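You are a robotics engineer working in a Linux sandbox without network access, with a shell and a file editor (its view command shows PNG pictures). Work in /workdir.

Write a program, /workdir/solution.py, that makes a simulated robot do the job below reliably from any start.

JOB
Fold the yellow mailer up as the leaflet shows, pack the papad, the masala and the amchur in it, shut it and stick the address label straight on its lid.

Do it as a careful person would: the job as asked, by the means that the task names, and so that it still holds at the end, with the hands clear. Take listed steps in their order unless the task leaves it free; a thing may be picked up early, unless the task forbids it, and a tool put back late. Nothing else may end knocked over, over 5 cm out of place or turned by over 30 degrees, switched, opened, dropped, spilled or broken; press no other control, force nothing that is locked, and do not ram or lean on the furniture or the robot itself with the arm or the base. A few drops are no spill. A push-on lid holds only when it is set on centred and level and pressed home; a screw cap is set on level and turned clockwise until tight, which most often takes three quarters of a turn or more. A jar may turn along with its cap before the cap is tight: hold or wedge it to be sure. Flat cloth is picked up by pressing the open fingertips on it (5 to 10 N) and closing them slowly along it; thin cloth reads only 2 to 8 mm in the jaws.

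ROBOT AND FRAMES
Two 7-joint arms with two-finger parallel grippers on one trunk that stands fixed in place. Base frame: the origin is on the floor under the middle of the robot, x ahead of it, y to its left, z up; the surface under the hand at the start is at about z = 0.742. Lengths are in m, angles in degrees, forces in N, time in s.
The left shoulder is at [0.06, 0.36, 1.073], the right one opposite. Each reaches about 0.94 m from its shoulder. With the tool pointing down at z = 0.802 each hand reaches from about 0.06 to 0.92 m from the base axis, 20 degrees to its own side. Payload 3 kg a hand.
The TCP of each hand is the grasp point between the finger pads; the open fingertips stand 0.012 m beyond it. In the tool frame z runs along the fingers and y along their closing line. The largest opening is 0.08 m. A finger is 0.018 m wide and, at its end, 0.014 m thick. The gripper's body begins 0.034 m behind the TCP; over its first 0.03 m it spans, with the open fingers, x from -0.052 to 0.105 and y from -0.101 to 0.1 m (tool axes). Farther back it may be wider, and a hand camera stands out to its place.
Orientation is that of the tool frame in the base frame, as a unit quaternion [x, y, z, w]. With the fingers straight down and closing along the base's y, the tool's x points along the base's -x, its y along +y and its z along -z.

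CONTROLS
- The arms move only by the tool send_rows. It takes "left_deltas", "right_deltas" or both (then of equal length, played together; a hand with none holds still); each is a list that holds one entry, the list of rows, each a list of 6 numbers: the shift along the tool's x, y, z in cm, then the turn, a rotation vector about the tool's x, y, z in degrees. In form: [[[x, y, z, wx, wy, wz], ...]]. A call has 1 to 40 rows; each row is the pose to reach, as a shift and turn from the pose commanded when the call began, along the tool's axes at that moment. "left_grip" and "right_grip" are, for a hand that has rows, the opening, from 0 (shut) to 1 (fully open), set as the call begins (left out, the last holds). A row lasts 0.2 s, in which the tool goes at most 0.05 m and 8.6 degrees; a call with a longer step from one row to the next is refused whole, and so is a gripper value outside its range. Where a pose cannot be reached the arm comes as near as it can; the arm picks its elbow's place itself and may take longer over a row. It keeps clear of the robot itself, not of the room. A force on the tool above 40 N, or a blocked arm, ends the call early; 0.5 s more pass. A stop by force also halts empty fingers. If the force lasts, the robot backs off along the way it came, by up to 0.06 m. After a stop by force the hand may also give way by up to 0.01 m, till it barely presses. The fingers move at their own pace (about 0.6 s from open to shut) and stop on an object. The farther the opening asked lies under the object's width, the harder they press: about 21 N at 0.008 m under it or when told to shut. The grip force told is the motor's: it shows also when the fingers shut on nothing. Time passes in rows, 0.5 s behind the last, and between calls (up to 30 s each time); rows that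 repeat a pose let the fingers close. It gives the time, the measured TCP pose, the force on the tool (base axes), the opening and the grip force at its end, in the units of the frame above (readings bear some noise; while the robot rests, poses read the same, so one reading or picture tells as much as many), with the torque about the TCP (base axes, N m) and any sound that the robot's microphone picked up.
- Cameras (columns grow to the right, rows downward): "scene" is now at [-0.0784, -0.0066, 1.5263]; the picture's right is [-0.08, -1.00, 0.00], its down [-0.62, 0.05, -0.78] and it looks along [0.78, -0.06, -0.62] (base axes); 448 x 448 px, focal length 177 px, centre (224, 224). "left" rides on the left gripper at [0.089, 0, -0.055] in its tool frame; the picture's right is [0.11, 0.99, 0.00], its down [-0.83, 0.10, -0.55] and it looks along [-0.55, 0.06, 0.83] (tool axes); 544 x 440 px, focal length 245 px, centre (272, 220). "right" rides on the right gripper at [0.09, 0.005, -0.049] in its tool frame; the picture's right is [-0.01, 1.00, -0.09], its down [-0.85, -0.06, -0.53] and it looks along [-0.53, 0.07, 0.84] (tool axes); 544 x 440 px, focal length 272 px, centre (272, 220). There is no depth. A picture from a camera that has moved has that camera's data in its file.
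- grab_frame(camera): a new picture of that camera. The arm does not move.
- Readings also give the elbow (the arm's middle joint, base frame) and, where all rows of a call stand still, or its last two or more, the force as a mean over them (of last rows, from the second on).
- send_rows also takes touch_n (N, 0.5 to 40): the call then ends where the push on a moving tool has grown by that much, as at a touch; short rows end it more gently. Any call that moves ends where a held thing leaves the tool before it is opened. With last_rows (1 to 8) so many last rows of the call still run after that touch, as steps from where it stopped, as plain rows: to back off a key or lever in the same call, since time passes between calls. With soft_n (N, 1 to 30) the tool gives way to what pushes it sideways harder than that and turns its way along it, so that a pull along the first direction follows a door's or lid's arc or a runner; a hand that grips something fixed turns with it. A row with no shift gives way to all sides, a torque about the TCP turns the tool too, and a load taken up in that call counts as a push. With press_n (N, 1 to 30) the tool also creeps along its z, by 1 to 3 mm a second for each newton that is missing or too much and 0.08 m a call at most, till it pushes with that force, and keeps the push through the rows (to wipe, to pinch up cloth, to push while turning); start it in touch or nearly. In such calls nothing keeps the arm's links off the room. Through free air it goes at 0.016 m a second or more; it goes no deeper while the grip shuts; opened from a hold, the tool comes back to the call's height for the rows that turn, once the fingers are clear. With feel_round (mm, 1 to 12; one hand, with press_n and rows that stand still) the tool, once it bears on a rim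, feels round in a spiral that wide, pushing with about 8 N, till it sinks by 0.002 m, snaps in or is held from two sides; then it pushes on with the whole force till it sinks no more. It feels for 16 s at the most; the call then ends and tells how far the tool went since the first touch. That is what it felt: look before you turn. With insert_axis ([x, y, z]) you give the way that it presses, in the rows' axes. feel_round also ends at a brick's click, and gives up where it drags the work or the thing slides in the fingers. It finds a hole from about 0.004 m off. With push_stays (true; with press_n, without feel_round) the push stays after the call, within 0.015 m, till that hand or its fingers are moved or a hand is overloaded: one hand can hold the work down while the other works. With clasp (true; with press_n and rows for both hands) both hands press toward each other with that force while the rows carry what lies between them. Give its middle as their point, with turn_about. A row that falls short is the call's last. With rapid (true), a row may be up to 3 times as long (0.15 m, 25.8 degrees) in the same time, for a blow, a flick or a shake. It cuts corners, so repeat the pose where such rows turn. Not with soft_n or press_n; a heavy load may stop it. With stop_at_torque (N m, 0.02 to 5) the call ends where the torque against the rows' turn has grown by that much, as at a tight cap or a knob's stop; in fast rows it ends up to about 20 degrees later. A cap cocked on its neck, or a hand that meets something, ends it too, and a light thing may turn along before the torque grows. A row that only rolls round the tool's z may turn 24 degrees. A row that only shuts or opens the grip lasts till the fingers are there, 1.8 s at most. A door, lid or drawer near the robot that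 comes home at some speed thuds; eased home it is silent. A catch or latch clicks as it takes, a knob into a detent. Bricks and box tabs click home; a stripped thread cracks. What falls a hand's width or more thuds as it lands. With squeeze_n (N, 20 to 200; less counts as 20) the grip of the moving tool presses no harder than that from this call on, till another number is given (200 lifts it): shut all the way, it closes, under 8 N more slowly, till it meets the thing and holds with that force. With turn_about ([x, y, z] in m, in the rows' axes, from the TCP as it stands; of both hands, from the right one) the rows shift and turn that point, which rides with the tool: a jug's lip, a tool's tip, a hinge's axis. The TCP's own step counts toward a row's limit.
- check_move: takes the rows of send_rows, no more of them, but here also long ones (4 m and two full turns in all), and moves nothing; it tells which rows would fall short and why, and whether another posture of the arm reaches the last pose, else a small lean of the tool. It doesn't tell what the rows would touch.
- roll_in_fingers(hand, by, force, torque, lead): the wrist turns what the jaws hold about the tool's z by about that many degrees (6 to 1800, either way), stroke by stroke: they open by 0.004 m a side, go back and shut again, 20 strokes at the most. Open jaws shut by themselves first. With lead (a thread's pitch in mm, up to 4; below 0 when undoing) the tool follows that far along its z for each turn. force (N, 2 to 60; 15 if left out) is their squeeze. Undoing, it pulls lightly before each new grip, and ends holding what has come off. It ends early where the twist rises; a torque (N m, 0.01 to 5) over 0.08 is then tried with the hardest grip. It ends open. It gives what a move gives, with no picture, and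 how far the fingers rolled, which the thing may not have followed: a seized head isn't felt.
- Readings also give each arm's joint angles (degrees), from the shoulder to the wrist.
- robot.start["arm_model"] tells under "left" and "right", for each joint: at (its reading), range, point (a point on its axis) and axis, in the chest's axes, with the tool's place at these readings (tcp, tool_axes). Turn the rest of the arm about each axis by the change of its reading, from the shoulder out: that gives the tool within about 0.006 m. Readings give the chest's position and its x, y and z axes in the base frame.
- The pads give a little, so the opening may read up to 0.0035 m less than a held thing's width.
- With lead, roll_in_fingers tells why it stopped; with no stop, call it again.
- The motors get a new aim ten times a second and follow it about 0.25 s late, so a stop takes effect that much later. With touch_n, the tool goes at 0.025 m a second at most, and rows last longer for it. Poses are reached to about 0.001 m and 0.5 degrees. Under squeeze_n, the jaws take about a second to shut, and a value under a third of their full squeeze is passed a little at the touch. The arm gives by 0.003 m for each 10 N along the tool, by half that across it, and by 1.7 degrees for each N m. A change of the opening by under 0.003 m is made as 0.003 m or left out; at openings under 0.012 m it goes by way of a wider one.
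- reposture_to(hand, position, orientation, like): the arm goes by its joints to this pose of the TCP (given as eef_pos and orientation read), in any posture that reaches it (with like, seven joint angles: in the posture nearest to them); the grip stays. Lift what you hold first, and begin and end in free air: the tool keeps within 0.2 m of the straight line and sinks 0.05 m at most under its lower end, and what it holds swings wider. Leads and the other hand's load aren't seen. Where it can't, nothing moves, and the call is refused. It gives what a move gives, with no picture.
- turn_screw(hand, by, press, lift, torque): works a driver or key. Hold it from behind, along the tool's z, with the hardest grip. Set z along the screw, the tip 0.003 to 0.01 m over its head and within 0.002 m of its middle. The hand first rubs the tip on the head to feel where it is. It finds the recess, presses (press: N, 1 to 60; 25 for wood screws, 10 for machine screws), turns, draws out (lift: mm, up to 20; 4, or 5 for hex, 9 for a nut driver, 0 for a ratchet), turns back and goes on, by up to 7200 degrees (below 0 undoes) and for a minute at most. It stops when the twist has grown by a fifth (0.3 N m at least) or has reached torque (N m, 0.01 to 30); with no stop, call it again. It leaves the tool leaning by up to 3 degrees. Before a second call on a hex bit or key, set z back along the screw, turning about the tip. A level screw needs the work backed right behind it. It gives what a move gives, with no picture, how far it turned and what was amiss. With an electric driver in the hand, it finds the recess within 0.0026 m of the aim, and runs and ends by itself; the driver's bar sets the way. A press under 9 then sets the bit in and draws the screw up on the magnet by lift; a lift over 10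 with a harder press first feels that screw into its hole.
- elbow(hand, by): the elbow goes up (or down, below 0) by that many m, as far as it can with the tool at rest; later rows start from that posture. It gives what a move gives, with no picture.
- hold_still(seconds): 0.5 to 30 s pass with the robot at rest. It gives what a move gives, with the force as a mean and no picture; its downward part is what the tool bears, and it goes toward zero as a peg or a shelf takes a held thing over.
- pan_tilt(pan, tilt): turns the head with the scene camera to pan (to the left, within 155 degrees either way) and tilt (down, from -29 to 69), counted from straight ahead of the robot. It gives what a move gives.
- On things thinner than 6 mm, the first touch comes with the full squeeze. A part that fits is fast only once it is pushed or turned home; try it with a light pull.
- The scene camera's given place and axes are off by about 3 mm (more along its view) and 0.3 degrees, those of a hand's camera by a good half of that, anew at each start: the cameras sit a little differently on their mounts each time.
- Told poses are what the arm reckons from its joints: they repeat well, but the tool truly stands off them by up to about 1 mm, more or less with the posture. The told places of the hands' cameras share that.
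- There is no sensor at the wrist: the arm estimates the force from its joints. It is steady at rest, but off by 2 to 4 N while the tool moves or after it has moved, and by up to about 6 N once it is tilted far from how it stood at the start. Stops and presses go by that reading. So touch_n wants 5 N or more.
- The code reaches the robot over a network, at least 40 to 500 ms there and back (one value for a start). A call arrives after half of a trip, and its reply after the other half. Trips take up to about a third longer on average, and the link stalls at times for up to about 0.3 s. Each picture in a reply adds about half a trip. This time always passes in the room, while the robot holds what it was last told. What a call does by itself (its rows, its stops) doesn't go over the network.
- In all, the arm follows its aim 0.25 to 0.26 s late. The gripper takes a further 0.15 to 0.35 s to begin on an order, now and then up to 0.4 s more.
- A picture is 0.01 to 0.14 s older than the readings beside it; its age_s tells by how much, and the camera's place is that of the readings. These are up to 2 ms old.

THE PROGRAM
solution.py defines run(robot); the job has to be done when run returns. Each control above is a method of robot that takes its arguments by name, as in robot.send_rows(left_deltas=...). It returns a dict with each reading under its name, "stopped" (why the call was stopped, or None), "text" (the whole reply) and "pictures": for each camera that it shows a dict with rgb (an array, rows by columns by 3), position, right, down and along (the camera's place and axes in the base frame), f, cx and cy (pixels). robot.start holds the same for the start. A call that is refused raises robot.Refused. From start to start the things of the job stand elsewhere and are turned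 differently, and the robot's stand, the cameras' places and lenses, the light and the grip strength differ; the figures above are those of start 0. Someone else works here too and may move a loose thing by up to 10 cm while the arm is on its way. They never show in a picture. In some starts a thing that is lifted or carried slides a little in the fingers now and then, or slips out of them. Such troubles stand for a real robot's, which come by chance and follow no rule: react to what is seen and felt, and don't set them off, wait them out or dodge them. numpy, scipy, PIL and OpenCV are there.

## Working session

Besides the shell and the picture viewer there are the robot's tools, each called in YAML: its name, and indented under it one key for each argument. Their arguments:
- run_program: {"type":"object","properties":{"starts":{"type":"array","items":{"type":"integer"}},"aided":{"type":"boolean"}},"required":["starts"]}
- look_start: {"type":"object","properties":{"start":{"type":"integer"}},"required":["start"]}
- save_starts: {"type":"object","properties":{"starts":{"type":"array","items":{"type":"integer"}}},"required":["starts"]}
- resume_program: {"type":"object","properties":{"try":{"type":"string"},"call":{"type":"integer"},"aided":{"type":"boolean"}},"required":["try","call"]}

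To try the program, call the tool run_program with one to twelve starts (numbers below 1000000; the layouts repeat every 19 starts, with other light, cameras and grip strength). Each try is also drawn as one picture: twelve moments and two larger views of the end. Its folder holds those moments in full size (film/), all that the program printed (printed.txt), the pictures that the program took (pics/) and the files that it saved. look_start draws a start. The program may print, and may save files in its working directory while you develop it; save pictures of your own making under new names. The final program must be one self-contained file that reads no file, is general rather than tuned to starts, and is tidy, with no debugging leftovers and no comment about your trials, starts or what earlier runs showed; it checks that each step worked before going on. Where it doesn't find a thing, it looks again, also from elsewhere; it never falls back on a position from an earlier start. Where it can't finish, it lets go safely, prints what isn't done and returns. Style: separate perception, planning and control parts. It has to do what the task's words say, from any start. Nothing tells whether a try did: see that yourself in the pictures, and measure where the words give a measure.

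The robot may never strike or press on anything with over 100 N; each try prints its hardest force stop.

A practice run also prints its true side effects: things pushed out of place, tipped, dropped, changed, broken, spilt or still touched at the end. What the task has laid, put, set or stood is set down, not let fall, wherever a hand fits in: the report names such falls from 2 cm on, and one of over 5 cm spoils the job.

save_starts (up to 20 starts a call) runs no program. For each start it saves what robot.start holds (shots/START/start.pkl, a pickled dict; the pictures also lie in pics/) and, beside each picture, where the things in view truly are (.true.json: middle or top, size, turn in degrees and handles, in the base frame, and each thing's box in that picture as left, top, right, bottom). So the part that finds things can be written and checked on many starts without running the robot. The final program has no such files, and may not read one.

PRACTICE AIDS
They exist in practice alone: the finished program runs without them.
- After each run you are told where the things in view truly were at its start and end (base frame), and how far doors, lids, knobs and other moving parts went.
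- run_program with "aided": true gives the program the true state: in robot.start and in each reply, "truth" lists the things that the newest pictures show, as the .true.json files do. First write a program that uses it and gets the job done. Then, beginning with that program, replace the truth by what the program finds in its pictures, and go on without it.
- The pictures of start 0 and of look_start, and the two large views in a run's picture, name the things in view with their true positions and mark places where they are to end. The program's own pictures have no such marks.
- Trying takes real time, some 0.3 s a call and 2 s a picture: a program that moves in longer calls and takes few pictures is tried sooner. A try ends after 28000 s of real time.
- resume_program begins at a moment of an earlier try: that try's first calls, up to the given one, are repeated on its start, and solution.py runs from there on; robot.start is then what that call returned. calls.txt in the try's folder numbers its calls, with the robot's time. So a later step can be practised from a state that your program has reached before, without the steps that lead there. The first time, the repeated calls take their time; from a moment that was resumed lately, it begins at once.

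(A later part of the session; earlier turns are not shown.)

run_program:
  starts: [57,58,59,60,61,62,63,64,65,66]

```text
start 57: the program ran to its end; ended at 990 s after 524 calls; force stops 2, the hardest at 52 N; side effects: none; picture: runs/079_start57/film.png
truly, at the start (base frame, m): yellow mailer middle [0.52, -0.26, 0.744], turned -100.0 degrees; papad middle [0.598, 0.066, 0.751], turned 90.0 degrees; yellow mailer inside top [0.524, -0.261, 0.745], turned -100.0 degrees; masala middle [0.573, 0.168, 0.752], turned -62.0 degrees; amchur middle [0.802, -0.16, 0.753], turned -111.0 degrees; address label middle [0.692, -0.547, 0.818], turned -119.0 degrees; yellow mailer right front ear middle [0.418, -0.358, 0.744], turned to -0.0 degrees (shut 90.0, open 0.0); yellow mailer right wall top middle [0.491, -0.418, 0.744], turned to -0.0 degrees (shut 90.0, open 0.0); yellow mailer right outer wall middle [0.497, -0.384, 0.744], turned to -0.0 degrees (shut 90.0, open 0.0); yellow mailer right inner wall middle [0.485, -0.452, 0.744], turned to -0.0 degrees (shut 90.0, open 0.0); yellow mailer front wall middle [0.438, -0.245, 0.744], turned to -0.0 degrees (shut 90.0, open 0.0); yellow mailer right back ear middle [0.58, -0.387, 0.744], turned to 0.0 degrees (shut 90.0, open 0.0); yellow mailer left inner wall middle [0.555, -0.069, 0.744], turned to -0.0 degrees (shut 90.0, open 0.0); yellow mailer left front ear middle [0.46, -0.133, 0.744], turned to -0.0 degrees (shut 90.0, open 0.0); yellow mailer back wall middle [0.603, -0.275, 0.744], turned to -0.0 degrees (shut 90.0, open 0.0); yellow mailer left wall top middle [0.549, -0.102, 0.744], turned to -0.0 degrees (shut 90.0, open 0.0)
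truly, at the end (base frame, m): yellow mailer middle [0.587, -0.108, 0.744], turned -69.0 degrees; papad middle [0.661, 0.151, 0.751], turned 74.0 degrees; yellow mailer inside top [0.59, -0.107, 0.745], turned -69.0 degrees; masala middle [0.753, 0.142, 0.752], turned 29.0 degrees; amchur middle [0.855, -0.324, 0.753], turned 164.0 degrees; address label middle [0.692, -0.547, 0.818], turned -119.0 degrees; yellow mailer left lid wing middle [0.613, 0.016, 0.857], turned to 0.0 degrees (shut 90.0, open 0.0); yellow mailer right lid wing middle [0.688, -0.184, 0.857], turned to 0.0 degrees (shut 90.0, open 0.0); yellow mailer tuck flap middle [0.659, -0.081, 0.935], turned to -0.0 degrees (shut 90.0, open 0.0); yellow mailer left inner wall middle [0.55, -0.009, 0.808], turned to 69.8 degrees (shut 90.0, open 0.0); yellow mailer left wall top middle [0.539, 0.018, 0.795], turned to 42.6 degrees (shut 90.0, open 0.0); yellow mailer left front ear middle [0.522, -0.031, 0.776], turned to 81.2 degrees (shut 90.0, open 0.0); yellow mailer right front ear middle [0.588, -0.208, 0.776], turned to 82.0 degrees (shut 90.0, open 0.0); yellow mailer lid middle [0.651, -0.084, 0.857], turned to 2.9 degrees (shut 90.0, open 0.0); yellow mailer left outer wall middle [0.546, 0.0, 0.768], turned to 49.7 degrees (shut 90.0, open 0.0); yellow mailer left back ear middle [0.586, -0.007, 0.777], turned to 79.7 degrees (shut 90.0, open 0.0)
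truly, parts that move: yellow mailer right front ear turns from 90 (shut) to 0 (open) degrees: -0 at the start, -12.9 to 140 on the way, 82 at the end; yellow mailer right wall top turns from 90 (shut) to 0 (open) degrees: -0 at the start, -0.2 to 0.3 on the way, 0.2 at the end; yellow mailer right outer wall turns from 90 (shut) to 0 (open) degrees: -0 at the start, -1.3 to 2.2 on the way, 0.5 at the end; yellow mailer right inner wall turns from 90 (shut) to 0 (open) degrees: -0 at the start, -0 to 0.6 on the way, 0.1 at the end; yellow mailer front wall turns from 90 (shut) to 0 (open) degrees: -0 at the start, -0 to 141.2 on the way, 83 at the end; yellow mailer right back ear turns from 90 (shut) to 0 (open) degrees: 0 at the start, -6.7 to 135.7 on the way, 79.2 at the end; yellow mailer left inner wall turns from 90 (shut) to 0 (open) degrees: -0 at the start, -0 to 131.5 on the way, 69.8 at the end; yellow mailer left front ear turns from 90 (shut) to 0 (open) degrees: -0 at the start, -12.9 to 138.1 on the way, 81.2 at the end
While trying to roll the left wall over: the left wall does not click home
While trying to roll the left wall over: stopped in row 3 (left hand): the force on the tool passed its limit at 50 N (the readings are from after the stop); the commanded pose is now the measured one
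While trying to roll the left wall over: stopped in row 3 (left hand): the force on the tool passed its limit at 52 N (the readings are from after the stop); the commanded pose is now the measured one
Not done: roll the left wall over; roll the right wall over; pack the papad; pack the masala; pack the amchur; fold in the right wing; fold in the left wing; fold the flap; shut the lid; turn the box for labelling; take the label; lay the label on the lid; press the label on straight

start 58: the program ran to its end; ended at 1011 s after 511 calls; force stops 0; side effects: none; picture: runs/079_start58/film.png
truly, at the start (base frame, m): yellow mailer middle [0.55, -0.05, 0.743], turned -104.0 degrees; papad middle [0.538, 0.202, 0.75], turned 65.0 degrees; yellow mailer inside top [0.555, -0.051, 0.744], turned -104.0 degrees; masala middle [0.59, 0.313, 0.751], turned -50.0 degrees; amchur middle [0.7, 0.273, 0.751], turned 118.0 degrees; address label middle [0.724, -0.361, 0.817], turned -104.0 degrees; yellow mailer right back ear middle [0.606, -0.176, 0.743], turned to 0.0 degrees (shut 90.0, open 0.0); yellow mailer right lid wing middle [0.692, -0.189, 0.743], turned to 0.0 degrees (shut 90.0, open 0.0); yellow mailer right outer wall middle [0.521, -0.166, 0.743], turned to -0.0 degrees (shut 90.0, open 0.0); yellow mailer back wall middle [0.634, -0.071, 0.743], turned to -0.0 degrees (shut 90.0, open 0.0); yellow mailer right wall top middle [0.512, -0.2, 0.743], turned to -0.0 degrees (shut 90.0, open 0.0); yellow mailer right inner wall middle [0.504, -0.233, 0.743], turned to -0.0 degrees (shut 90.0, open 0.0); yellow mailer lid middle [0.716, -0.092, 0.743], turned to -0.0 degrees (shut 90.0, open 0.0); yellow mailer right front ear middle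 [0.442, -0.135, 0.743], turned to -0.0 degrees (shut 90.0, open 0.0); yellow mailer tuck flap middle [0.794, -0.112, 0.743], turned to -0.0 degrees (shut 90.0, open 0.0); yellow mailer front wall middle [0.467, -0.029, 0.743], turned to 0.0 degrees (shut 90.0, open 0.0)
truly, at the end (base frame, m): yellow mailer middle [0.578, 0.036, 0.743], turned -59.0 degrees; papad middle [0.604, -0.003, 0.753], turned -150.0 degrees; yellow mailer inside top [0.582, 0.039, 0.744], turned -59.0 degrees; masala middle [0.554, 0.076, 0.754], turned 31.0 degrees; amchur middle [0.58, 0.034, 0.754], turned -149.0 degrees; address label middle [0.724, -0.361, 0.817], turned -104.0 degrees; yellow mailer left lid wing middle [0.57, 0.149, 0.859], turned to -1.3 degrees (shut 90.0, open 0.0); yellow mailer tuck flap middle [0.618, 0.06, 0.94], turned to 0.0 degrees (shut 90.0, open 0.0); yellow mailer right lid wing middle [0.641, -0.015, 0.858], turned to 91.1 degrees (shut 90.0, open 0.0); yellow mailer left wall top middle [0.534, 0.109, 0.807], turned to 79.4 degrees (shut 90.0, open 0.0); yellow mailer right wall top middle [0.622, -0.036, 0.807], turned to 81.7 degrees (shut 90.0, open 0.0); yellow mailer lid middle [0.622, 0.063, 0.859], turned to 2.5 degrees (shut 90.0, open 0.0); yellow mailer left outer wall middle [0.533, 0.112, 0.775], turned to 89.7 degrees (shut 90.0, open 0.0); yellow mailer right front ear middle [0.596, -0.052, 0.773], turned to 89.5 degrees (shut 90.0, open 0.0); yellow mailer left inner wall middle [0.536, 0.106, 0.776], turned to 99.8 degrees (shut 90.0, open 0.0); yellow mailer right outer wall middle [0.623, -0.039, 0.775], turned to 89.6 degrees (shut 90.0, open 0.0)
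truly, parts that move: yellow mailer right back ear turns from 90 (shut) to 0 (open) degrees: 0 at the start, -6.7 to 137.6 on the way, 89.5 at the end; yellow mailer right lid wing turns from 90 (shut) to 0 (open) degrees: 0 at the start, 0 to 154.4 on the way, 91.1 at the end; yellow mailer right outer wall turns from 90 (shut) to 0 (open) degrees: -0 at the start, -1 to 90.5 on the way, 89.6 at the end; yellow mailer back wall turns from 90 (shut) to 0 (open) degrees: -0 at the start, -0 to 91 on the way, 90.7 at the end; yellow mailer right wall top turns from 90 (shut) to 0 (open) degrees: -0 at the start, -0.2 to 81.7 on the way, 81.7 at the end; yellow mailer right inner wall turns from 90 (shut) to 0 (open) degrees: -0 at the start, -0 to 126.1 on the way, 97.6 at the end; yellow mailer lid turns from 90 (shut) to 0 (open) degrees: -0 at the start, -0 to 16.9 on the way, 2.5 at the end; yellow mailer right front ear turns from 90 (shut) to 0 (open) degrees: -0 at the start, -13 to 139.8 on the way, 89.5 at the end
While trying to fold in the left wing: found nothing to hold down
While trying to fold in the left wing: found nothing to hold down
While trying to fold in the left wing: found nothing to hold down
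Not done: fold in the left wing; fold the flap; shut the lid; turn the box for labelling; take the label; lay the label on the lid; press the label on straight

start 59: the program ran to its end; ended at 1122 s after 545 calls; force stops 1, the hardest at 40 N; side effects: none; picture: runs/079_start59/film.png
truly, at the start (base frame, m): yellow mailer middle [0.556, -0.086, 0.736], turned -105.0 degrees; papad middle [0.75, 0.143, 0.743], turned 168.0 degrees; yellow mailer inside top [0.56, -0.087, 0.737], turned -105.0 degrees; masala middle [0.517, 0.314, 0.745], turned 95.0 degrees; amchur middle [0.418, 0.195, 0.744], turned 73.0 degrees; address label middle [0.656, -0.449, 0.81], turned -117.0 degrees; yellow mailer right front ear middle [0.453, -0.176, 0.736], turned to -0.0 degrees (shut 90.0, open 0.0); yellow mailer right outer wall middle [0.524, -0.204, 0.736], turned to -0.0 degrees (shut 90.0, open 0.0); yellow mailer right wall top middle [0.516, -0.233, 0.736], turned to -0.0 degrees (shut 90.0, open 0.0); yellow mailer right inner wall middle [0.509, -0.261, 0.736], turned to 0.0 degrees (shut 90.0, open 0.0); yellow mailer right back ear middle [0.6, -0.216, 0.736], turned to 0.0 degrees (shut 90.0, open 0.0); yellow mailer front wall middle [0.482, -0.066, 0.736], turned to 0.0 degrees (shut 90.0, open 0.0); yellow mailer back wall middle [0.631, -0.106, 0.736], turned to -0.0 degrees (shut 90.0, open 0.0); yellow mailer right lid wing middle [0.677, -0.225, 0.736], turned to 0.0 degrees (shut 90.0, open 0.0); yellow mailer lid middle [0.704, -0.126, 0.736], turned to -0.0 degrees (shut 90.0, open 0.0); yellow mailer left front ear middle [0.512, 0.044, 0.736], turned to -0.0 degrees (shut 90.0, open 0.0)
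truly, at the end (base frame, m): address label middle [0.552, -0.07, 0.789], turned -74.0 degrees; yellow mailer left wall top middle [0.521, 0.04, 0.79], turned to 81.8 degrees (shut 90.0, open 0.0); yellow mailer right wall top middle [0.572, -0.137, 0.789], turned to 93.5 degrees (shut 90.0, open 0.0); yellow mailer left lid wing middle [0.525, 0.032, 0.768], turned to 88.8 degrees (shut 90.0, open 0.0); yellow mailer right lid wing middle [0.571, -0.129, 0.768], turned to 89.9 degrees (shut 90.0, open 0.0); yellow mailer right outer wall middle [0.572, -0.141, 0.763], turned to 89.5 degrees (shut 90.0, open 0.0); yellow mailer left outer wall middle [0.52, 0.043, 0.763], turned to 89.5 degrees (shut 90.0, open 0.0); yellow mailer left inner wall middle [0.522, 0.036, 0.764], turned to 97.4 degrees (shut 90.0, open 0.0); yellow mailer right inner wall middle [0.571, -0.134, 0.763], turned to 85.7 degrees (shut 90.0, open 0.0); yellow mailer lid middle [0.547, -0.049, 0.787], turned to 91.5 degrees (shut 90.0, open 0.0); yellow mailer front wall middle [0.497, -0.063, 0.762], turned to 89.4 degrees (shut 90.0, open 0.0); yellow mailer tuck flap middle [0.5, -0.062, 0.762], turned to 88.0 degrees (shut 90.0, open 0.0); yellow mailer back wall middle [0.595, -0.035, 0.763], turned to 91.1 degrees (shut 90.0, open 0.0); label feeder middle [0.696, -0.469, 0.772], turned -117.0 degrees; mailer leaflet middle [0.933, -0.119, 0.867], turned -82.0 degrees
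truly, parts that move: yellow mailer right front ear turns from 90 (shut) to 0 (open) degrees: -0 at the start, -11.2 to 138.2 on the way, 89.4 at the end; yellow mailer right outer wall turns from 90 (shut) to 0 (open) degrees: -0 at the start, -1.1 to 90.6 on the way, 89.5 at the end; yellow mailer right wall top turns from 90 (shut) to 0 (open) degrees: -0 at the start, -0.2 to 95.1 on the way, 93.5 at the end; yellow mailer right inner wall turns from 90 (shut) to 0 (open) degrees: 0 at the start, 0 to 132 on the way, 85.7 at the end; yellow mailer right back ear turns from 90 (shut) to 0 (open) degrees: 0 at the start, -6.7 to 136.2 on the way, 89.4 at the end; yellow mailer front wall turns from 90 (shut) to 0 (open) degrees: 0 at the start, 0 to 140 on the way, 89.4 at the end; yellow mailer back wall turns from 90 (shut) to 0 (open) degrees: -0 at the start, -0 to 91.4 on the way, 91.1 at the end; yellow mailer right lid wing turns from 90 (shut) to 0 (open) degrees: 0 at the start, 0 to 151.9 on the way, 89.9 at the end
The mailer is folded, packed, shut and labelled.

start 60: the program ran to its end; ended at 1020 s after 539 calls; force stops 0; side effects: none; picture: runs/079_start60/film.png
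truly, at the start (base frame, m): yellow mailer middle [0.543, 0.049, 0.739], turned -89.0 degrees; papad middle [0.458, 0.416, 0.747], turned 4.0 degrees; yellow mailer inside top [0.547, 0.049, 0.74], turned -89.0 degrees; masala middle [0.639, 0.458, 0.747], turned 0.0 degrees; amchur middle [0.612, 0.359, 0.747], turned 178.0 degrees; address label middle [0.703, -0.347, 0.813], turned -51.0 degrees; yellow mailer right front ear middle [0.466, -0.06, 0.739], turned to -0.0 degrees (shut 90.0, open 0.0); yellow mailer front wall middle [0.463, 0.048, 0.739], turned to 0.0 degrees (shut 90.0, open 0.0); yellow mailer right outer wall middle [0.545, -0.067, 0.739], turned to -0.0 degrees (shut 90.0, open 0.0); yellow mailer right wall top middle [0.546, -0.098, 0.739], turned to -0.0 degrees (shut 90.0, open 0.0); yellow mailer right inner wall middle [0.546, -0.129, 0.739], turned to -0.0 degrees (shut 90.0, open 0.0); yellow mailer right back ear middle [0.624, -0.058, 0.739], turned to 0.0 degrees (shut 90.0, open 0.0); yellow mailer left front ear middle [0.462, 0.156, 0.739], turned to -0.0 degrees (shut 90.0, open 0.0); yellow mailer back wall middle [0.624, 0.05, 0.739], turned to -0.0 degrees (shut 90.0, open 0.0); yellow mailer left outer wall middle [0.541, 0.166, 0.739], turned to -0.0 degrees (shut 90.0, open 0.0); yellow mailer left wall top middle [0.541, 0.197, 0.739], turned to -0.0 degrees (shut 90.0, open 0.0)
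truly, at the end (base frame, m): address label middle [0.52, 0.031, 0.794], turned -82.0 degrees; yellow mailer left wall top middle [0.503, 0.137, 0.795], turned to 83.9 degrees (shut 90.0, open 0.0); yellow mailer right wall top middle [0.529, -0.032, 0.795], turned to 81.0 degrees (shut 90.0, open 0.0); yellow mailer left lid wing middle [0.506, 0.129, 0.772], turned to 89.5 degrees (shut 90.0, open 0.0); yellow mailer left outer wall middle [0.503, 0.14, 0.767], turned to 89.5 degrees (shut 90.0, open 0.0); yellow mailer right lid wing middle [0.529, -0.023, 0.772], turned to 91.0 degrees (shut 90.0, open 0.0); yellow mailer right outer wall middle [0.53, -0.035, 0.767], turned to 89.6 degrees (shut 90.0, open 0.0); yellow mailer left inner wall middle [0.504, 0.133, 0.768], turned to 95.4 degrees (shut 90.0, open 0.0); yellow mailer right inner wall middle [0.528, -0.028, 0.769], turned to 98.1 degrees (shut 90.0, open 0.0); yellow mailer lid middle [0.517, 0.053, 0.792], turned to 91.5 degrees (shut 90.0, open 0.0); yellow mailer front wall middle [0.463, 0.045, 0.766], turned to 89.4 degrees (shut 90.0, open 0.0); yellow mailer tuck flap middle [0.466, 0.045, 0.766], turned to 88.0 degrees (shut 90.0, open 0.0); yellow mailer back wall middle [0.568, 0.061, 0.767], turned to 91.1 degrees (shut 90.0, open 0.0); label feeder middle [0.738, -0.319, 0.775], turned -51.0 degrees
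truly, parts that move: yellow mailer right front ear turns from 90 (shut) to 0 (open) degrees: -0 at the start, -10.3 to 139.5 on the way, 89.5 at the end; yellow mailer front wall turns from 90 (shut) to 0 (open) degrees: 0 at the start, 0 to 139.7 on the way, 89.4 at the end; yellow mailer right outer wall turns from 90 (shut) to 0 (open) degrees: -0 at the start, -0.7 to 90.4 on the way, 89.6 at the end; yellow mailer right wall top turns from 90 (shut) to 0 (open) degrees: -0 at the start, -0.2 to 99.2 on the way, 81 at the end; yellow mailer right inner wall turns from 90 (shut) to 0 (open) degrees: -0 at the start, -0 to 108.7 on the way, 98.1 at the end; yellow mailer right back ear turns from 90 (shut) to 0 (open) degrees: 0 at the start, -6.7 to 135.6 on the way, 89.5 at the end; yellow mailer left front ear turns from 90 (shut) to 0 (open) degrees: -0 at the start, -10.3 to 140.1 on the way, 89.5 at the end; yellow mailer back wall turns from 90 (shut) to 0 (open) degrees: -0 at the start, -0 to 91.4 on the way, 91.1 at the end
While trying to pack the papad: the papad is no longer there
The mailer is folded, packed, shut and labelled.

start 61: the program ran to its end; ended at 1179 s after 646 calls; force stops 2, the hardest at 52 N; side effects: none; picture: runs/079_start61/film.png
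truly, at the start (base frame, m): yellow mailer middle [0.449, -0.037, 0.738], turned -79.0 degrees; papad middle [0.577, 0.329, 0.745], turned -80.0 degrees; yellow mailer inside top [0.454, -0.036, 0.739], turned -79.0 degrees; masala middle [0.659, 0.22, 0.747], turned -43.0 degrees; amchur middle [0.477, 0.308, 0.747], turned 34.0 degrees; address label middle [0.526, -0.348, 0.812], turned -70.0 degrees; label feeder middle [0.569, -0.333, 0.774], turned -70.0 degrees; yellow mailer right back ear middle [0.555, -0.135, 0.738], turned to 0.0 degrees (shut 90.0, open 0.0); yellow mailer right wall top middle [0.481, -0.198, 0.738], turned to -0.0 degrees (shut 90.0, open 0.0); yellow mailer right inner wall middle [0.487, -0.232, 0.738], turned to -0.0 degrees (shut 90.0, open 0.0); yellow mailer right outer wall middle [0.474, -0.163, 0.738], turned to -0.0 degrees (shut 90.0, open 0.0); yellow mailer right lid wing middle [0.639, -0.111, 0.738], turned to 0.0 degrees (shut 90.0, open 0.0); yellow mailer left lid wing middle [0.597, 0.103, 0.738], turned to 0.0 degrees (shut 90.0, open 0.0); yellow mailer left back ear middle [0.51, 0.094, 0.738], turned to 0.0 degrees (shut 90.0, open 0.0); yellow mailer back wall middle [0.534, -0.02, 0.738], turned to -0.0 degrees (shut 90.0, open 0.0); yellow mailer right front ear middle [0.389, -0.168, 0.738], turned to -0.0 degrees (shut 90.0, open 0.0)
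truly, at the end (base frame, m): address label middle [0.581, 0.068, 0.801], turned -71.0 degrees; yellow mailer right wall top middle [0.604, 0.004, 0.802], turned to 80.4 degrees (shut 90.0, open 0.0); yellow mailer left wall top middle [0.543, 0.18, 0.802], turned to 81.0 degrees (shut 90.0, open 0.0); yellow mailer right lid wing middle [0.603, 0.012, 0.776], turned to 90.0 degrees (shut 90.0, open 0.0); yellow mailer left lid wing middle [0.546, 0.173, 0.776], turned to 91.0 degrees (shut 90.0, open 0.0); yellow mailer right outer wall middle [0.605, 0.001, 0.77], turned to 89.6 degrees (shut 90.0, open 0.0); yellow mailer right inner wall middle [0.603, 0.008, 0.772], turned to 98.9 degrees (shut 90.0, open 0.0); yellow mailer left outer wall middle [0.542, 0.184, 0.77], turned to 89.6 degrees (shut 90.0, open 0.0); yellow mailer left inner wall middle [0.544, 0.177, 0.772], turned to 98.2 degrees (shut 90.0, open 0.0); yellow mailer lid middle [0.574, 0.092, 0.799], turned to 91.5 degrees (shut 90.0, open 0.0); yellow mailer front wall middle [0.522, 0.074, 0.769], turned to 89.4 degrees (shut 90.0, open 0.0); yellow mailer tuck flap middle [0.525, 0.075, 0.769], turned to 88.1 degrees (shut 90.0, open 0.0); yellow mailer back wall middle [0.624, 0.11, 0.77], turned to 91.0 degrees (shut 90.0, open 0.0); label feeder middle [0.568, -0.333, 0.774], turned -70.0 degrees; mailer leaflet middle [0.882, 0.096, 0.869], turned -76.0 degrees
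truly, parts that move: yellow mailer right back ear turns from 90 (shut) to 0 (open) degrees: 0 at the start, -6.7 to 138.4 on the way, 89.5 at the end; yellow mailer right wall top turns from 90 (shut) to 0 (open) degrees: -0 at the start, -0.2 to 80.4 on the way, 80.4 at the end; yellow mailer right inner wall turns from 90 (shut) to 0 (open) degrees: -0 at the start, -0 to 129.5 on the way, 98.9 at the end; yellow mailer right outer wall turns from 90 (shut) to 0 (open) degrees: -0 at the start, -1.3 to 90.5 on the way, 89.6 at the end; yellow mailer right lid wing turns from 90 (shut) to 0 (open) degrees: 0 at the start, 0 to 154.4 on the way, 90 at the end; yellow mailer left lid wing turns from 90 (shut) to 0 (open) degrees: 0 at the start, 0 to 153.6 on the way, 91 at the end; yellow mailer left back ear turns from 90 (shut) to 0 (open) degrees: 0 at the start, -6.7 to 134.4 on the way, 89.5 at the end; yellow mailer back wall turns from 90 (shut) to 0 (open) degrees: -0 at the start, -0 to 91.2 on the way, 91 at the end
While trying to fold up the front wall: stopped in row 3 (left hand): the force on the tool passed its limit at 52 N (the readings are from after the stop); the commanded pose is now the measured one
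The mailer is folded, packed, shut and labelled.

start 62: the program ran to its end; ended at 1017 s after 552 calls; force stops 0; side effects: none; picture: runs/079_start62/film.png
truly, at the start (base frame, m): yellow mailer middle [0.464, -0.139, 0.745], turned -114.0 degrees; papad middle [0.498, 0.193, 0.752], turned -143.0 degrees; yellow mailer inside top [0.468, -0.141, 0.747], turned -114.0 degrees; masala middle [0.576, 0.148, 0.753], turned -70.0 degrees; amchur middle [0.711, 0.032, 0.754], turned 131.0 degrees; address label middle [0.599, -0.498, 0.819], turned -63.0 degrees; yellow mailer left inner wall middle [0.541, 0.034, 0.745], turned to -0.0 degrees (shut 90.0, open 0.0); yellow mailer left wall top middle [0.529, 0.006, 0.745], turned to -0.0 degrees (shut 90.0, open 0.0); yellow mailer left outer wall middle [0.516, -0.024, 0.745], turned to -0.0 degrees (shut 90.0, open 0.0); yellow mailer right lid wing middle [0.571, -0.304, 0.745], turned to 0.0 degrees (shut 90.0, open 0.0); yellow mailer right back ear middle [0.491, -0.28, 0.745], turned to 0.0 degrees (shut 90.0, open 0.0); yellow mailer left front ear middle [0.437, 0.002, 0.745], turned to -0.0 degrees (shut 90.0, open 0.0); yellow mailer lid middle [0.615, -0.206, 0.745], turned to -0.0 degrees (shut 90.0, open 0.0); yellow mailer back wall middle [0.54, -0.173, 0.745], turned to -0.0 degrees (shut 90.0, open 0.0); yellow mailer left back ear middle [0.587, -0.065, 0.745], turned to 0.0 degrees (shut 90.0, open 0.0); yellow mailer tuck flap middle [0.686, -0.238, 0.745], turned to -0.0 degrees (shut 90.0, open 0.0)
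truly, at the end (base frame, m): address label middle [0.54, -0.031, 0.803], turned -74.0 degrees; yellow mailer right wall top middle [0.559, -0.099, 0.803], turned to 88.0 degrees (shut 90.0, open 0.0); yellow mailer left wall top middle [0.509, 0.083, 0.804], turned to 80.5 degrees (shut 90.0, open 0.0); yellow mailer right lid wing middle [0.558, -0.09, 0.78], turned to 91.2 degrees (shut 90.0, open 0.0); yellow mailer right outer wall middle [0.56, -0.102, 0.774], turned to 89.5 degrees (shut 90.0, open 0.0); yellow mailer left lid wing middle [0.512, 0.075, 0.78], turned to 90.4 degrees (shut 90.0, open 0.0); yellow mailer left outer wall middle [0.508, 0.086, 0.774], turned to 89.6 degrees (shut 90.0, open 0.0); yellow mailer right inner wall middle [0.558, -0.095, 0.775], turned to 91.3 degrees (shut 90.0, open 0.0); yellow mailer left inner wall middle [0.51, 0.079, 0.776], turned to 98.7 degrees (shut 90.0, open 0.0); yellow mailer lid middle [0.534, -0.008, 0.801], turned to 91.4 degrees (shut 90.0, open 0.0); yellow mailer front wall middle [0.481, -0.022, 0.774], turned to 89.4 degrees (shut 90.0, open 0.0); yellow mailer tuck flap middle [0.484, -0.022, 0.773], turned to 88.1 degrees (shut 90.0, open 0.0); yellow mailer back wall middle [0.586, 0.006, 0.774], turned to 91.1 degrees (shut 90.0, open 0.0); label feeder middle [0.64, -0.477, 0.781], turned -63.0 degrees; mailer leaflet middle [0.896, -0.19, 0.877], turned -101.0 degrees
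truly, parts that move: yellow mailer left inner wall turns from 90 (shut) to 0 (open) degrees: -0 at the start, -0 to 130.3 on the way, 98.7 at the end; yellow mailer left wall top turns from 90 (shut) to 0 (open) degrees: -0 at the start, -0.1 to 80.8 on the way, 80.5 at the end; yellow mailer left outer wall turns from 90 (shut) to 0 (open) degrees: -0 at the start, -0 to 90.5 on the way, 89.6 at the end; yellow mailer right lid wing turns from 90 (shut) to 0 (open) degrees: 0 at the start, 0 to 154.3 on the way, 91.2 at the end; yellow mailer right back ear turns from 90 (shut) to 0 (open) degrees: 0 at the start, -6.8 to 136.9 on the way, 89.5 at the end; yellow mailer left front ear turns from 90 (shut) to 0 (open) degrees: -0 at the start, -11.9 to 140.2 on the way, 89.5 at the end; yellow mailer lid turns from 90 (shut) to 0 (open) degrees: -0 at the start, -0 to 91.4 on the way, 91.4 at the end; yellow mailer back wall turns from 90 (shut) to 0 (open) degrees: -0 at the start, -0 to 91.3 on the way, 91.1 at the end
The mailer is folded, packed, shut and labelled.

start 63: the program ran to its end; ended at 977 s after 529 calls; force stops 0; side effects: none; picture: runs/079_start63/film.png
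truly, at the start (base frame, m): yellow mailer middle [0.46, 0.011, 0.733], turned -69.0 degrees; papad middle [0.34, 0.372, 0.741], turned -91.0 degrees; yellow mailer inside top [0.464, 0.012, 0.734], turned -69.0 degrees; masala middle [0.564, 0.322, 0.742], turned 120.0 degrees; amchur middle [0.515, 0.475, 0.742], turned -163.0 degrees; address label middle [0.7, -0.266, 0.807], turned -93.0 degrees; yellow mailer left inner wall middle [0.391, 0.188, 0.733], turned to -0.0 degrees (shut 90.0, open 0.0); yellow mailer left wall top middle [0.403, 0.158, 0.733], turned to -0.0 degrees (shut 90.0, open 0.0); yellow mailer left back ear middle [0.493, 0.145, 0.733], turned to 0.0 degrees (shut 90.0, open 0.0); yellow mailer right back ear middle [0.575, -0.066, 0.733], turned to 0.0 degrees (shut 90.0, open 0.0); yellow mailer left outer wall middle [0.415, 0.127, 0.733], turned to -0.0 degrees (shut 90.0, open 0.0); yellow mailer right outer wall middle [0.505, -0.105, 0.733], turned to -0.0 degrees (shut 90.0, open 0.0); yellow mailer back wall middle [0.536, 0.04, 0.733], turned to -0.0 degrees (shut 90.0, open 0.0); yellow mailer left lid wing middle [0.571, 0.167, 0.733], turned to 0.0 degrees (shut 90.0, open 0.0); yellow mailer right wall top middle [0.517, -0.136, 0.733], turned to -0.0 degrees (shut 90.0, open 0.0); yellow mailer right lid wing middle [0.647, -0.029, 0.733], turned to 0.0 degrees (shut 90.0, open 0.0)
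truly, at the end (base frame, m): address label middle [0.481, -0.091, 0.792], turned -76.0 degrees; yellow mailer left wall top middle [0.454, 0.019, 0.793], turned to 80.2 degrees (shut 90.0, open 0.0); yellow mailer right wall top middle [0.498, -0.159, 0.793], turned to 90.4 degrees (shut 90.0, open 0.0); yellow mailer left lid wing middle [0.457, 0.011, 0.769], turned to 89.7 degrees (shut 90.0, open 0.0); yellow mailer right lid wing middle [0.497, -0.151, 0.769], turned to 89.7 degrees (shut 90.0, open 0.0); yellow mailer left outer wall middle [0.453, 0.022, 0.763], turned to 89.6 degrees (shut 90.0, open 0.0); yellow mailer left inner wall middle [0.455, 0.015, 0.765], turned to 99.0 degrees (shut 90.0, open 0.0); yellow mailer right outer wall middle [0.498, -0.162, 0.763], turned to 89.5 degrees (shut 90.0, open 0.0); yellow mailer right inner wall middle [0.497, -0.155, 0.764], turned to 88.9 degrees (shut 90.0, open 0.0); yellow mailer lid middle [0.476, -0.07, 0.79], turned to 91.5 degrees (shut 90.0, open 0.0); yellow mailer front wall middle [0.426, -0.082, 0.762], turned to 89.4 degrees (shut 90.0, open 0.0); yellow mailer tuck flap middle [0.429, -0.082, 0.762], turned to 88.1 degrees (shut 90.0, open 0.0); yellow mailer back wall middle [0.524, -0.058, 0.763], turned to 91.1 degrees (shut 90.0, open 0.0); label feeder middle [0.745, -0.268, 0.769], turned -93.0 degrees
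truly, parts that move: yellow mailer left inner wall turns from 90 (shut) to 0 (open) degrees: -0 at the start, -0 to 132.6 on the way, 99 at the end; yellow mailer left wall top turns from 90 (shut) to 0 (open) degrees: -0 at the start, -0.2 to 80.3 on the way, 80.2 at the end; yellow mailer left back ear turns from 90 (shut) to 0 (open) degrees: 0 at the start, -7 to 135.3 on the way, 89.5 at the end; yellow mailer right back ear turns from 90 (shut) to 0 (open) degrees: 0 at the start, -7 to 134.5 on the way, 89.4 at the end; yellow mailer left outer wall turns from 90 (shut) to 0 (open) degrees: -0 at the start, -0 to 90.5 on the way, 89.6 at the end; yellow mailer right outer wall turns from 90 (shut) to 0 (open) degrees: -0 at the start, -1.6 to 90.5 on the way, 89.5 at the end; yellow mailer back wall turns from 90 (shut) to 0 (open) degrees: -0 at the start, -0 to 91.3 on the way, 91.1 at the end; yellow mailer left lid wing turns from 90 (shut) to 0 (open) degrees: 0 at the start, 0 to 152.4 on the way, 89.7 at the end
The mailer is folded, packed, shut and labelled.

start 64: the program ran to its end; ended at 1117 s after 559 calls; force stops 0; side effects: none; picture: runs/079_start64/film.png
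truly, at the start (base frame, m): yellow mailer middle [0.618, -0.073, 0.737], turned -139.0 degrees; papad middle [0.833, 0.246, 0.745], turned -178.0 degrees; yellow mailer inside top [0.621, -0.077, 0.738], turned -139.0 degrees; masala middle [0.527, 0.329, 0.745], turned -19.0 degrees; amchur middle [0.623, 0.155, 0.745], turned -63.0 degrees; address label middle [0.811, -0.42, 0.811], turned -82.0 degrees; yellow mailer right inner wall middle [0.482, -0.193, 0.737], turned to 0.0 degrees (shut 90.0, open 0.0); yellow mailer right wall top middle [0.507, -0.171, 0.737], turned to 0.0 degrees (shut 90.0, open 0.0); yellow mailer right outer wall middle [0.533, -0.148, 0.737], turned to -0.0 degrees (shut 90.0, open 0.0); yellow mailer right back ear middle [0.597, -0.206, 0.737], turned to 0.0 degrees (shut 90.0, open 0.0); yellow mailer right lid wing middle [0.662, -0.266, 0.737], turned to -0.0 degrees (shut 90.0, open 0.0); yellow mailer right front ear middle [0.483, -0.077, 0.737], turned to -0.0 degrees (shut 90.0, open 0.0); yellow mailer back wall middle [0.676, -0.139, 0.737], turned to 0.0 degrees (shut 90.0, open 0.0); yellow mailer lid middle [0.733, -0.204, 0.737], turned to 0.0 degrees (shut 90.0, open 0.0); yellow mailer front wall middle [0.56, -0.008, 0.737], turned to -0.0 degrees (shut 90.0, open 0.0); yellow mailer tuck flap middle [0.787, -0.266, 0.737], turned to -0.0 degrees (shut 90.0, open 0.0)
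truly, at the end (base frame, m): address label middle [0.532, -0.058, 0.798], turned -72.0 degrees; yellow mailer right wall top middle [0.55, -0.114, 0.799], turned to 94.4 degrees (shut 90.0, open 0.0); yellow mailer left wall top middle [0.501, 0.036, 0.799], turned to 82.8 degrees (shut 90.0, open 0.0); yellow mailer right lid wing middle [0.548, -0.105, 0.774], turned to 92.8 degrees (shut 90.0, open 0.0); yellow mailer right outer wall middle [0.551, -0.117, 0.768], turned to 89.6 degrees (shut 90.0, open 0.0); yellow mailer left lid wing middle [0.504, 0.028, 0.774], turned to 92.5 degrees (shut 90.0, open 0.0); yellow mailer left outer wall middle [0.5, 0.039, 0.768], turned to 89.6 degrees (shut 90.0, open 0.0); yellow mailer left inner wall middle [0.502, 0.032, 0.769], turned to 96.4 degrees (shut 90.0, open 0.0); yellow mailer right inner wall middle [0.549, -0.11, 0.768], turned to 84.9 degrees (shut 90.0, open 0.0); yellow mailer lid middle [0.526, -0.039, 0.796], turned to 91.4 degrees (shut 90.0, open 0.0); yellow mailer front wall middle [0.471, -0.057, 0.767], turned to 89.4 degrees (shut 90.0, open 0.0); yellow mailer tuck flap middle [0.474, -0.056, 0.767], turned to 88.2 degrees (shut 90.0, open 0.0); yellow mailer back wall middle [0.579, -0.021, 0.768], turned to 91.0 degrees (shut 90.0, open 0.0); label feeder middle [0.856, -0.414, 0.773], turned -82.0 degrees
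truly, parts that move: yellow mailer right inner wall turns from 90 (shut) to 0 (open) degrees: 0 at the start, 0 to 109.7 on the way, 84.9 at the end; yellow mailer right wall top turns from 90 (shut) to 0 (open) degrees: 0 at the start, -0.2 to 99.3 on the way, 94.4 at the end; yellow mailer right outer wall turns from 90 (shut) to 0 (open) degrees: -0 at the start, -0.8 to 90.4 on the way, 89.6 at the end; yellow mailer right back ear turns from 90 (shut) to 0 (open) degrees: 0 at the start, -5.5 to 135.2 on the way, 89.5 at the end; yellow mailer right lid wing turns from 90 (shut) to 0 (open) degrees: -0 at the start, -0 to 156 on the way, 92.8 at the end; yellow mailer right front ear turns from 90 (shut) to 0 (open) degrees: -0 at the start, -13.7 to 137.7 on the way, 89.5 at the end; yellow mailer back wall turns from 90 (shut) to 0 (open) degrees: 0 at the start, 0 to 91.2 on the way, 91 at the end; yellow mailer lid turns from 90 (shut) to 0 (open) degrees: 0 at the start, -0.1 to 91.4 on the way, 91.4 at the end
The mailer is folded, packed, shut and labelled.

start 65: the program ran to its end; ended at 1049 s after 563 calls; force stops 0; side effects: none; picture: runs/079_start65/film.png
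truly, at the start (base frame, m): yellow mailer middle [0.551, 0.026, 0.733], turned -74.0 degrees; papad middle [0.637, 0.237, 0.741], turned -68.0 degrees; yellow mailer inside top [0.555, 0.027, 0.735], turned -74.0 degrees; masala middle [0.648, 0.404, 0.742], turned 126.0 degrees; amchur middle [0.548, 0.358, 0.742], turned -1.0 degrees; address label middle [0.659, -0.322, 0.807], turned -44.0 degrees; label feeder middle [0.691, -0.289, 0.769], turned -44.0 degrees; yellow mailer right inner wall middle [0.599, -0.138, 0.733], turned to -0.0 degrees (shut 90.0, open 0.0); yellow mailer right wall top middle [0.591, -0.109, 0.733], turned to -0.0 degrees (shut 90.0, open 0.0); yellow mailer right back ear middle [0.657, -0.049, 0.733], turned to 0.0 degrees (shut 90.0, open 0.0); yellow mailer right outer wall middle [0.582, -0.08, 0.733], turned to -0.0 degrees (shut 90.0, open 0.0); yellow mailer right lid wing middle [0.732, -0.015, 0.733], turned to 0.0 degrees (shut 90.0, open 0.0); yellow mailer right front ear middle [0.503, -0.095, 0.733], turned to -0.0 degrees (shut 90.0, open 0.0); yellow mailer back wall middle [0.629, 0.049, 0.733], turned to -0.0 degrees (shut 90.0, open 0.0); yellow mailer lid middle [0.706, 0.072, 0.733], turned to -0.0 degrees (shut 90.0, open 0.0); yellow mailer front wall middle [0.473, 0.003, 0.733], turned to 0.0 degrees (shut 90.0, open 0.0)
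truly, at the end (base frame, m): address label middle [0.516, 0.087, 0.788], turned -86.0 degrees; yellow mailer left wall top middle [0.509, 0.186, 0.789], turned to 82.0 degrees (shut 90.0, open 0.0); yellow mailer right wall top middle [0.521, 0.028, 0.789], turned to 83.0 degrees (shut 90.0, open 0.0); yellow mailer left outer wall middle [0.509, 0.189, 0.761], turned to 89.5 degrees (shut 90.0, open 0.0); yellow mailer left lid wing middle [0.511, 0.177, 0.766], turned to 92.0 degrees (shut 90.0, open 0.0); yellow mailer left inner wall middle [0.51, 0.182, 0.763], turned to 97.2 degrees (shut 90.0, open 0.0); yellow mailer right lid wing middle [0.522, 0.037, 0.766], turned to 91.7 degrees (shut 90.0, open 0.0); yellow mailer right outer wall middle [0.521, 0.025, 0.761], turned to 89.5 degrees (shut 90.0, open 0.0); yellow mailer right inner wall middle [0.521, 0.032, 0.763], turned to 96.2 degrees (shut 90.0, open 0.0); yellow mailer lid middle [0.516, 0.107, 0.786], turned to 91.5 degrees (shut 90.0, open 0.0); yellow mailer front wall middle [0.461, 0.103, 0.761], turned to 89.4 degrees (shut 90.0, open 0.0); yellow mailer tuck flap middle [0.464, 0.103, 0.76], turned to 88.0 degrees (shut 90.0, open 0.0); yellow mailer back wall middle [0.569, 0.111, 0.761], turned to 91.0 degrees (shut 90.0, open 0.0); label feeder middle [0.691, -0.289, 0.769], turned -45.0 degrees
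truly, parts that move: yellow mailer right inner wall turns from 90 (shut) to 0 (open) degrees: -0 at the start, -0 to 130.1 on the way, 96.2 at the end; yellow mailer right wall top turns from 90 (shut) to 0 (open) degrees: -0 at the start, -0.2 to 83.1 on the way, 83 at the end; yellow mailer right back ear turns from 90 (shut) to 0 (open) degrees: 0 at the start, -5.8 to 137.2 on the way, 89.5 at the end; yellow mailer right outer wall turns from 90 (shut) to 0 (open) degrees: -0 at the start, -1 to 90.6 on the way, 89.5 at the end; yellow mailer right lid wing turns from 90 (shut) to 0 (open) degrees: 0 at the start, 0 to 154.8 on the way, 91.7 at the end; yellow mailer right front ear turns from 90 (shut) to 0 (open) degrees: -0 at the start, -10.2 to 138.1 on the way, 89.5 at the end; yellow mailer back wall turns from 90 (shut) to 0 (open) degrees: -0 at the start, -0 to 91.4 on the way, 91 at the end; yellow mailer lid turns from 90 (shut) to 0 (open) degrees: -0 at the start, -0 to 91.5 on the way, 91.5 at the end
While trying to pack the amchur: the amchur is no longer there
The mailer is folded, packed, shut and labelled.

start 66: the program ran to its end; ended at 1397 s after 601 calls; force stops 0; side effects: none; picture: runs/079_start66/film.png
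truly, at the start (base frame, m): yellow mailer middle [0.451, -0.283, 0.737], turned -119.0 degrees; papad middle [0.514, 0.102, 0.744], turned 157.0 degrees; yellow mailer inside top [0.455, -0.285, 0.738], turned -119.0 degrees; masala middle [0.525, -0.001, 0.745], turned -111.0 degrees; amchur middle [0.764, -0.08, 0.746], turned 90.0 degrees; address label middle [0.633, -0.643, 0.811], turned -130.0 degrees; yellow mailer right outer wall middle [0.397, -0.383, 0.737], turned to -0.0 degrees (shut 90.0, open 0.0); yellow mailer right front ear middle [0.329, -0.335, 0.737], turned to -0.0 degrees (shut 90.0, open 0.0); yellow mailer right wall top middle [0.381, -0.412, 0.737], turned to -0.0 degrees (shut 90.0, open 0.0); yellow mailer right inner wall middle [0.365, -0.44, 0.737], turned to -0.0 degrees (shut 90.0, open 0.0); yellow mailer left inner wall middle [0.538, -0.125, 0.737], turned to -0.0 degrees (shut 90.0, open 0.0); yellow mailer front wall middle [0.378, -0.243, 0.737], turned to 0.0 degrees (shut 90.0, open 0.0); yellow mailer right back ear middle [0.474, -0.414, 0.737], turned to 0.0 degrees (shut 90.0, open 0.0); yellow mailer left wall top middle [0.522, -0.154, 0.737], turned to -0.0 degrees (shut 90.0, open 0.0); yellow mailer back wall middle [0.525, -0.323, 0.737], turned to -0.0 degrees (shut 90.0, open 0.0); yellow mailer left outer wall middle [0.506, -0.183, 0.737], turned to -0.0 degrees (shut 90.0, open 0.0)
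truly, at the end (base frame, m): address label middle [0.552, -0.135, 0.796], turned -86.0 degrees; yellow mailer right wall top middle [0.556, -0.197, 0.797], turned to 80.1 degrees (shut 90.0, open 0.0); yellow mailer left wall top middle [0.546, -0.036, 0.797], turned to 81.6 degrees (shut 90.0, open 0.0); yellow mailer right lid wing middle [0.557, -0.188, 0.773], turned to 92.5 degrees (shut 90.0, open 0.0); yellow mailer right outer wall middle [0.556, -0.2, 0.767], turned to 89.6 degrees (shut 90.0, open 0.0); yellow mailer right inner wall middle [0.556, -0.193, 0.769], turned to 99.1 degrees (shut 90.0, open 0.0); yellow mailer left lid wing middle [0.548, -0.044, 0.773], turned to 90.8 degrees (shut 90.0, open 0.0); yellow mailer left outer wall middle [0.546, -0.032, 0.767], turned to 89.6 degrees (shut 90.0, open 0.0); yellow mailer left inner wall middle [0.546, -0.039, 0.769], turned to 97.7 degrees (shut 90.0, open 0.0); yellow mailer lid middle [0.552, -0.116, 0.794], turned to 91.5 degrees (shut 90.0, open 0.0); yellow mailer front wall middle [0.497, -0.12, 0.767], turned to 89.4 degrees (shut 90.0, open 0.0); yellow mailer back wall middle [0.605, -0.113, 0.767], turned to 91.0 degrees (shut 90.0, open 0.0); mailer leaflet middle [0.86, -0.393, 0.868], turned -103.0 degrees
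truly, parts that move: yellow mailer right outer wall turns from 90 (shut) to 0 (open) degrees: -0 at the start, -1.1 to 90.4 on the way, 89.6 at the end; yellow mailer right front ear turns from 90 (shut) to 0 (open) degrees: -0 at the start, -13.4 to 140.8 on the way, 89.5 at the end; yellow mailer right wall top turns from 90 (shut) to 0 (open) degrees: -0 at the start, -0.2 to 99.1 on the way, 80.1 at the end; yellow mailer right inner wall turns from 90 (shut) to 0 (open) degrees: -0 at the start, -0 to 109.5 on the way, 99.1 at the end; yellow mailer left inner wall turns from 90 (shut) to 0 (open) degrees: -0 at the start, -0 to 131.4 on the way, 97.7 at the end; yellow mailer front wall turns from 90 (shut) to 0 (open) degrees: 0 at the start, 0 to 141.2 on the way, 89.4 at the end; yellow mailer right back ear turns from 90 (shut) to 0 (open) degrees: 0 at the start, -6.5 to 138.5 on the way, 89.5 at the end; yellow mailer left wall top turns from 90 (shut) to 0 (open) degrees: -0 at the start, -0.1 to 81.8 on the way, 81.6 at the end
While trying to put the amchur aside: stopped in row 4 (right hand): the held thing left the tool; the commanded pose is now the measured one
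While trying to put the masala aside: the masala is no longer there
The mailer is folded, packed, shut and labelled.
```

```bash
cd /workdir; for d in runs/079_*; do echo "-- $d"; cut -c1-200 $d/printed.txt; done
```

```text
-- runs/079_start57
While trying to roll the left wall over: the left wall does not click home
While trying to roll the left wall over: stopped in row 3 (left hand): the force on the tool passed its limit at 50 N (the readings are from after the stop); the commanded pose is now the measured one
While trying to roll the left wall over: stopped in row 3 (left hand): the force on the tool passed its limit at 52 N (the readings are from after the stop); the commanded pose is now the measured one
Not done: roll the left wall over; roll the right wall over; pack the papad; pack the masala; pack the amchur; fold in the right wing; fold in the left wing; fold the flap; shut the lid; turn the box 
-- runs/079_start58
While trying to fold in the left wing: found nothing to hold down
While trying to fold in the left wing: found nothing to hold down
While trying to fold in the left wing: found nothing to hold down
Not done: fold in the left wing; fold the flap; shut the lid; turn the box for labelling; take the label; lay the label on the lid; press the label on straight
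-- runs/079_start59
The mailer is folded, packed, shut and labelled.
-- runs/079_start60
While trying to pack the papad: the papad is no longer there
The mailer is folded, packed, shut and labelled.
-- runs/079_start61
While trying to fold up the front wall: stopped in row 3 (left hand): the force on the tool passed its limit at 52 N (the readings are from after the stop); the commanded pose is now the measured one
The mailer is folded, packed, shut and labelled.
-- runs/079_start62
The mailer is folded, packed, shut and labelled.
-- runs/079_start63
The mailer is folded, packed, shut and labelled.
-- runs/079_start64
The mailer is folded, packed, shut and labelled.
-- runs/079_start65
While trying to pack the amchur: the amchur is no longer there
The mailer is folded, packed, shut and labelled.
-- runs/079_start66
While trying to put the amchur aside: stopped in row 4 (right hand): the held thing left the tool; the commanded pose is now the measured one
While trying to put the masala aside: the masala is no longer there
The mailer is folded, packed, shut and labelled.
```

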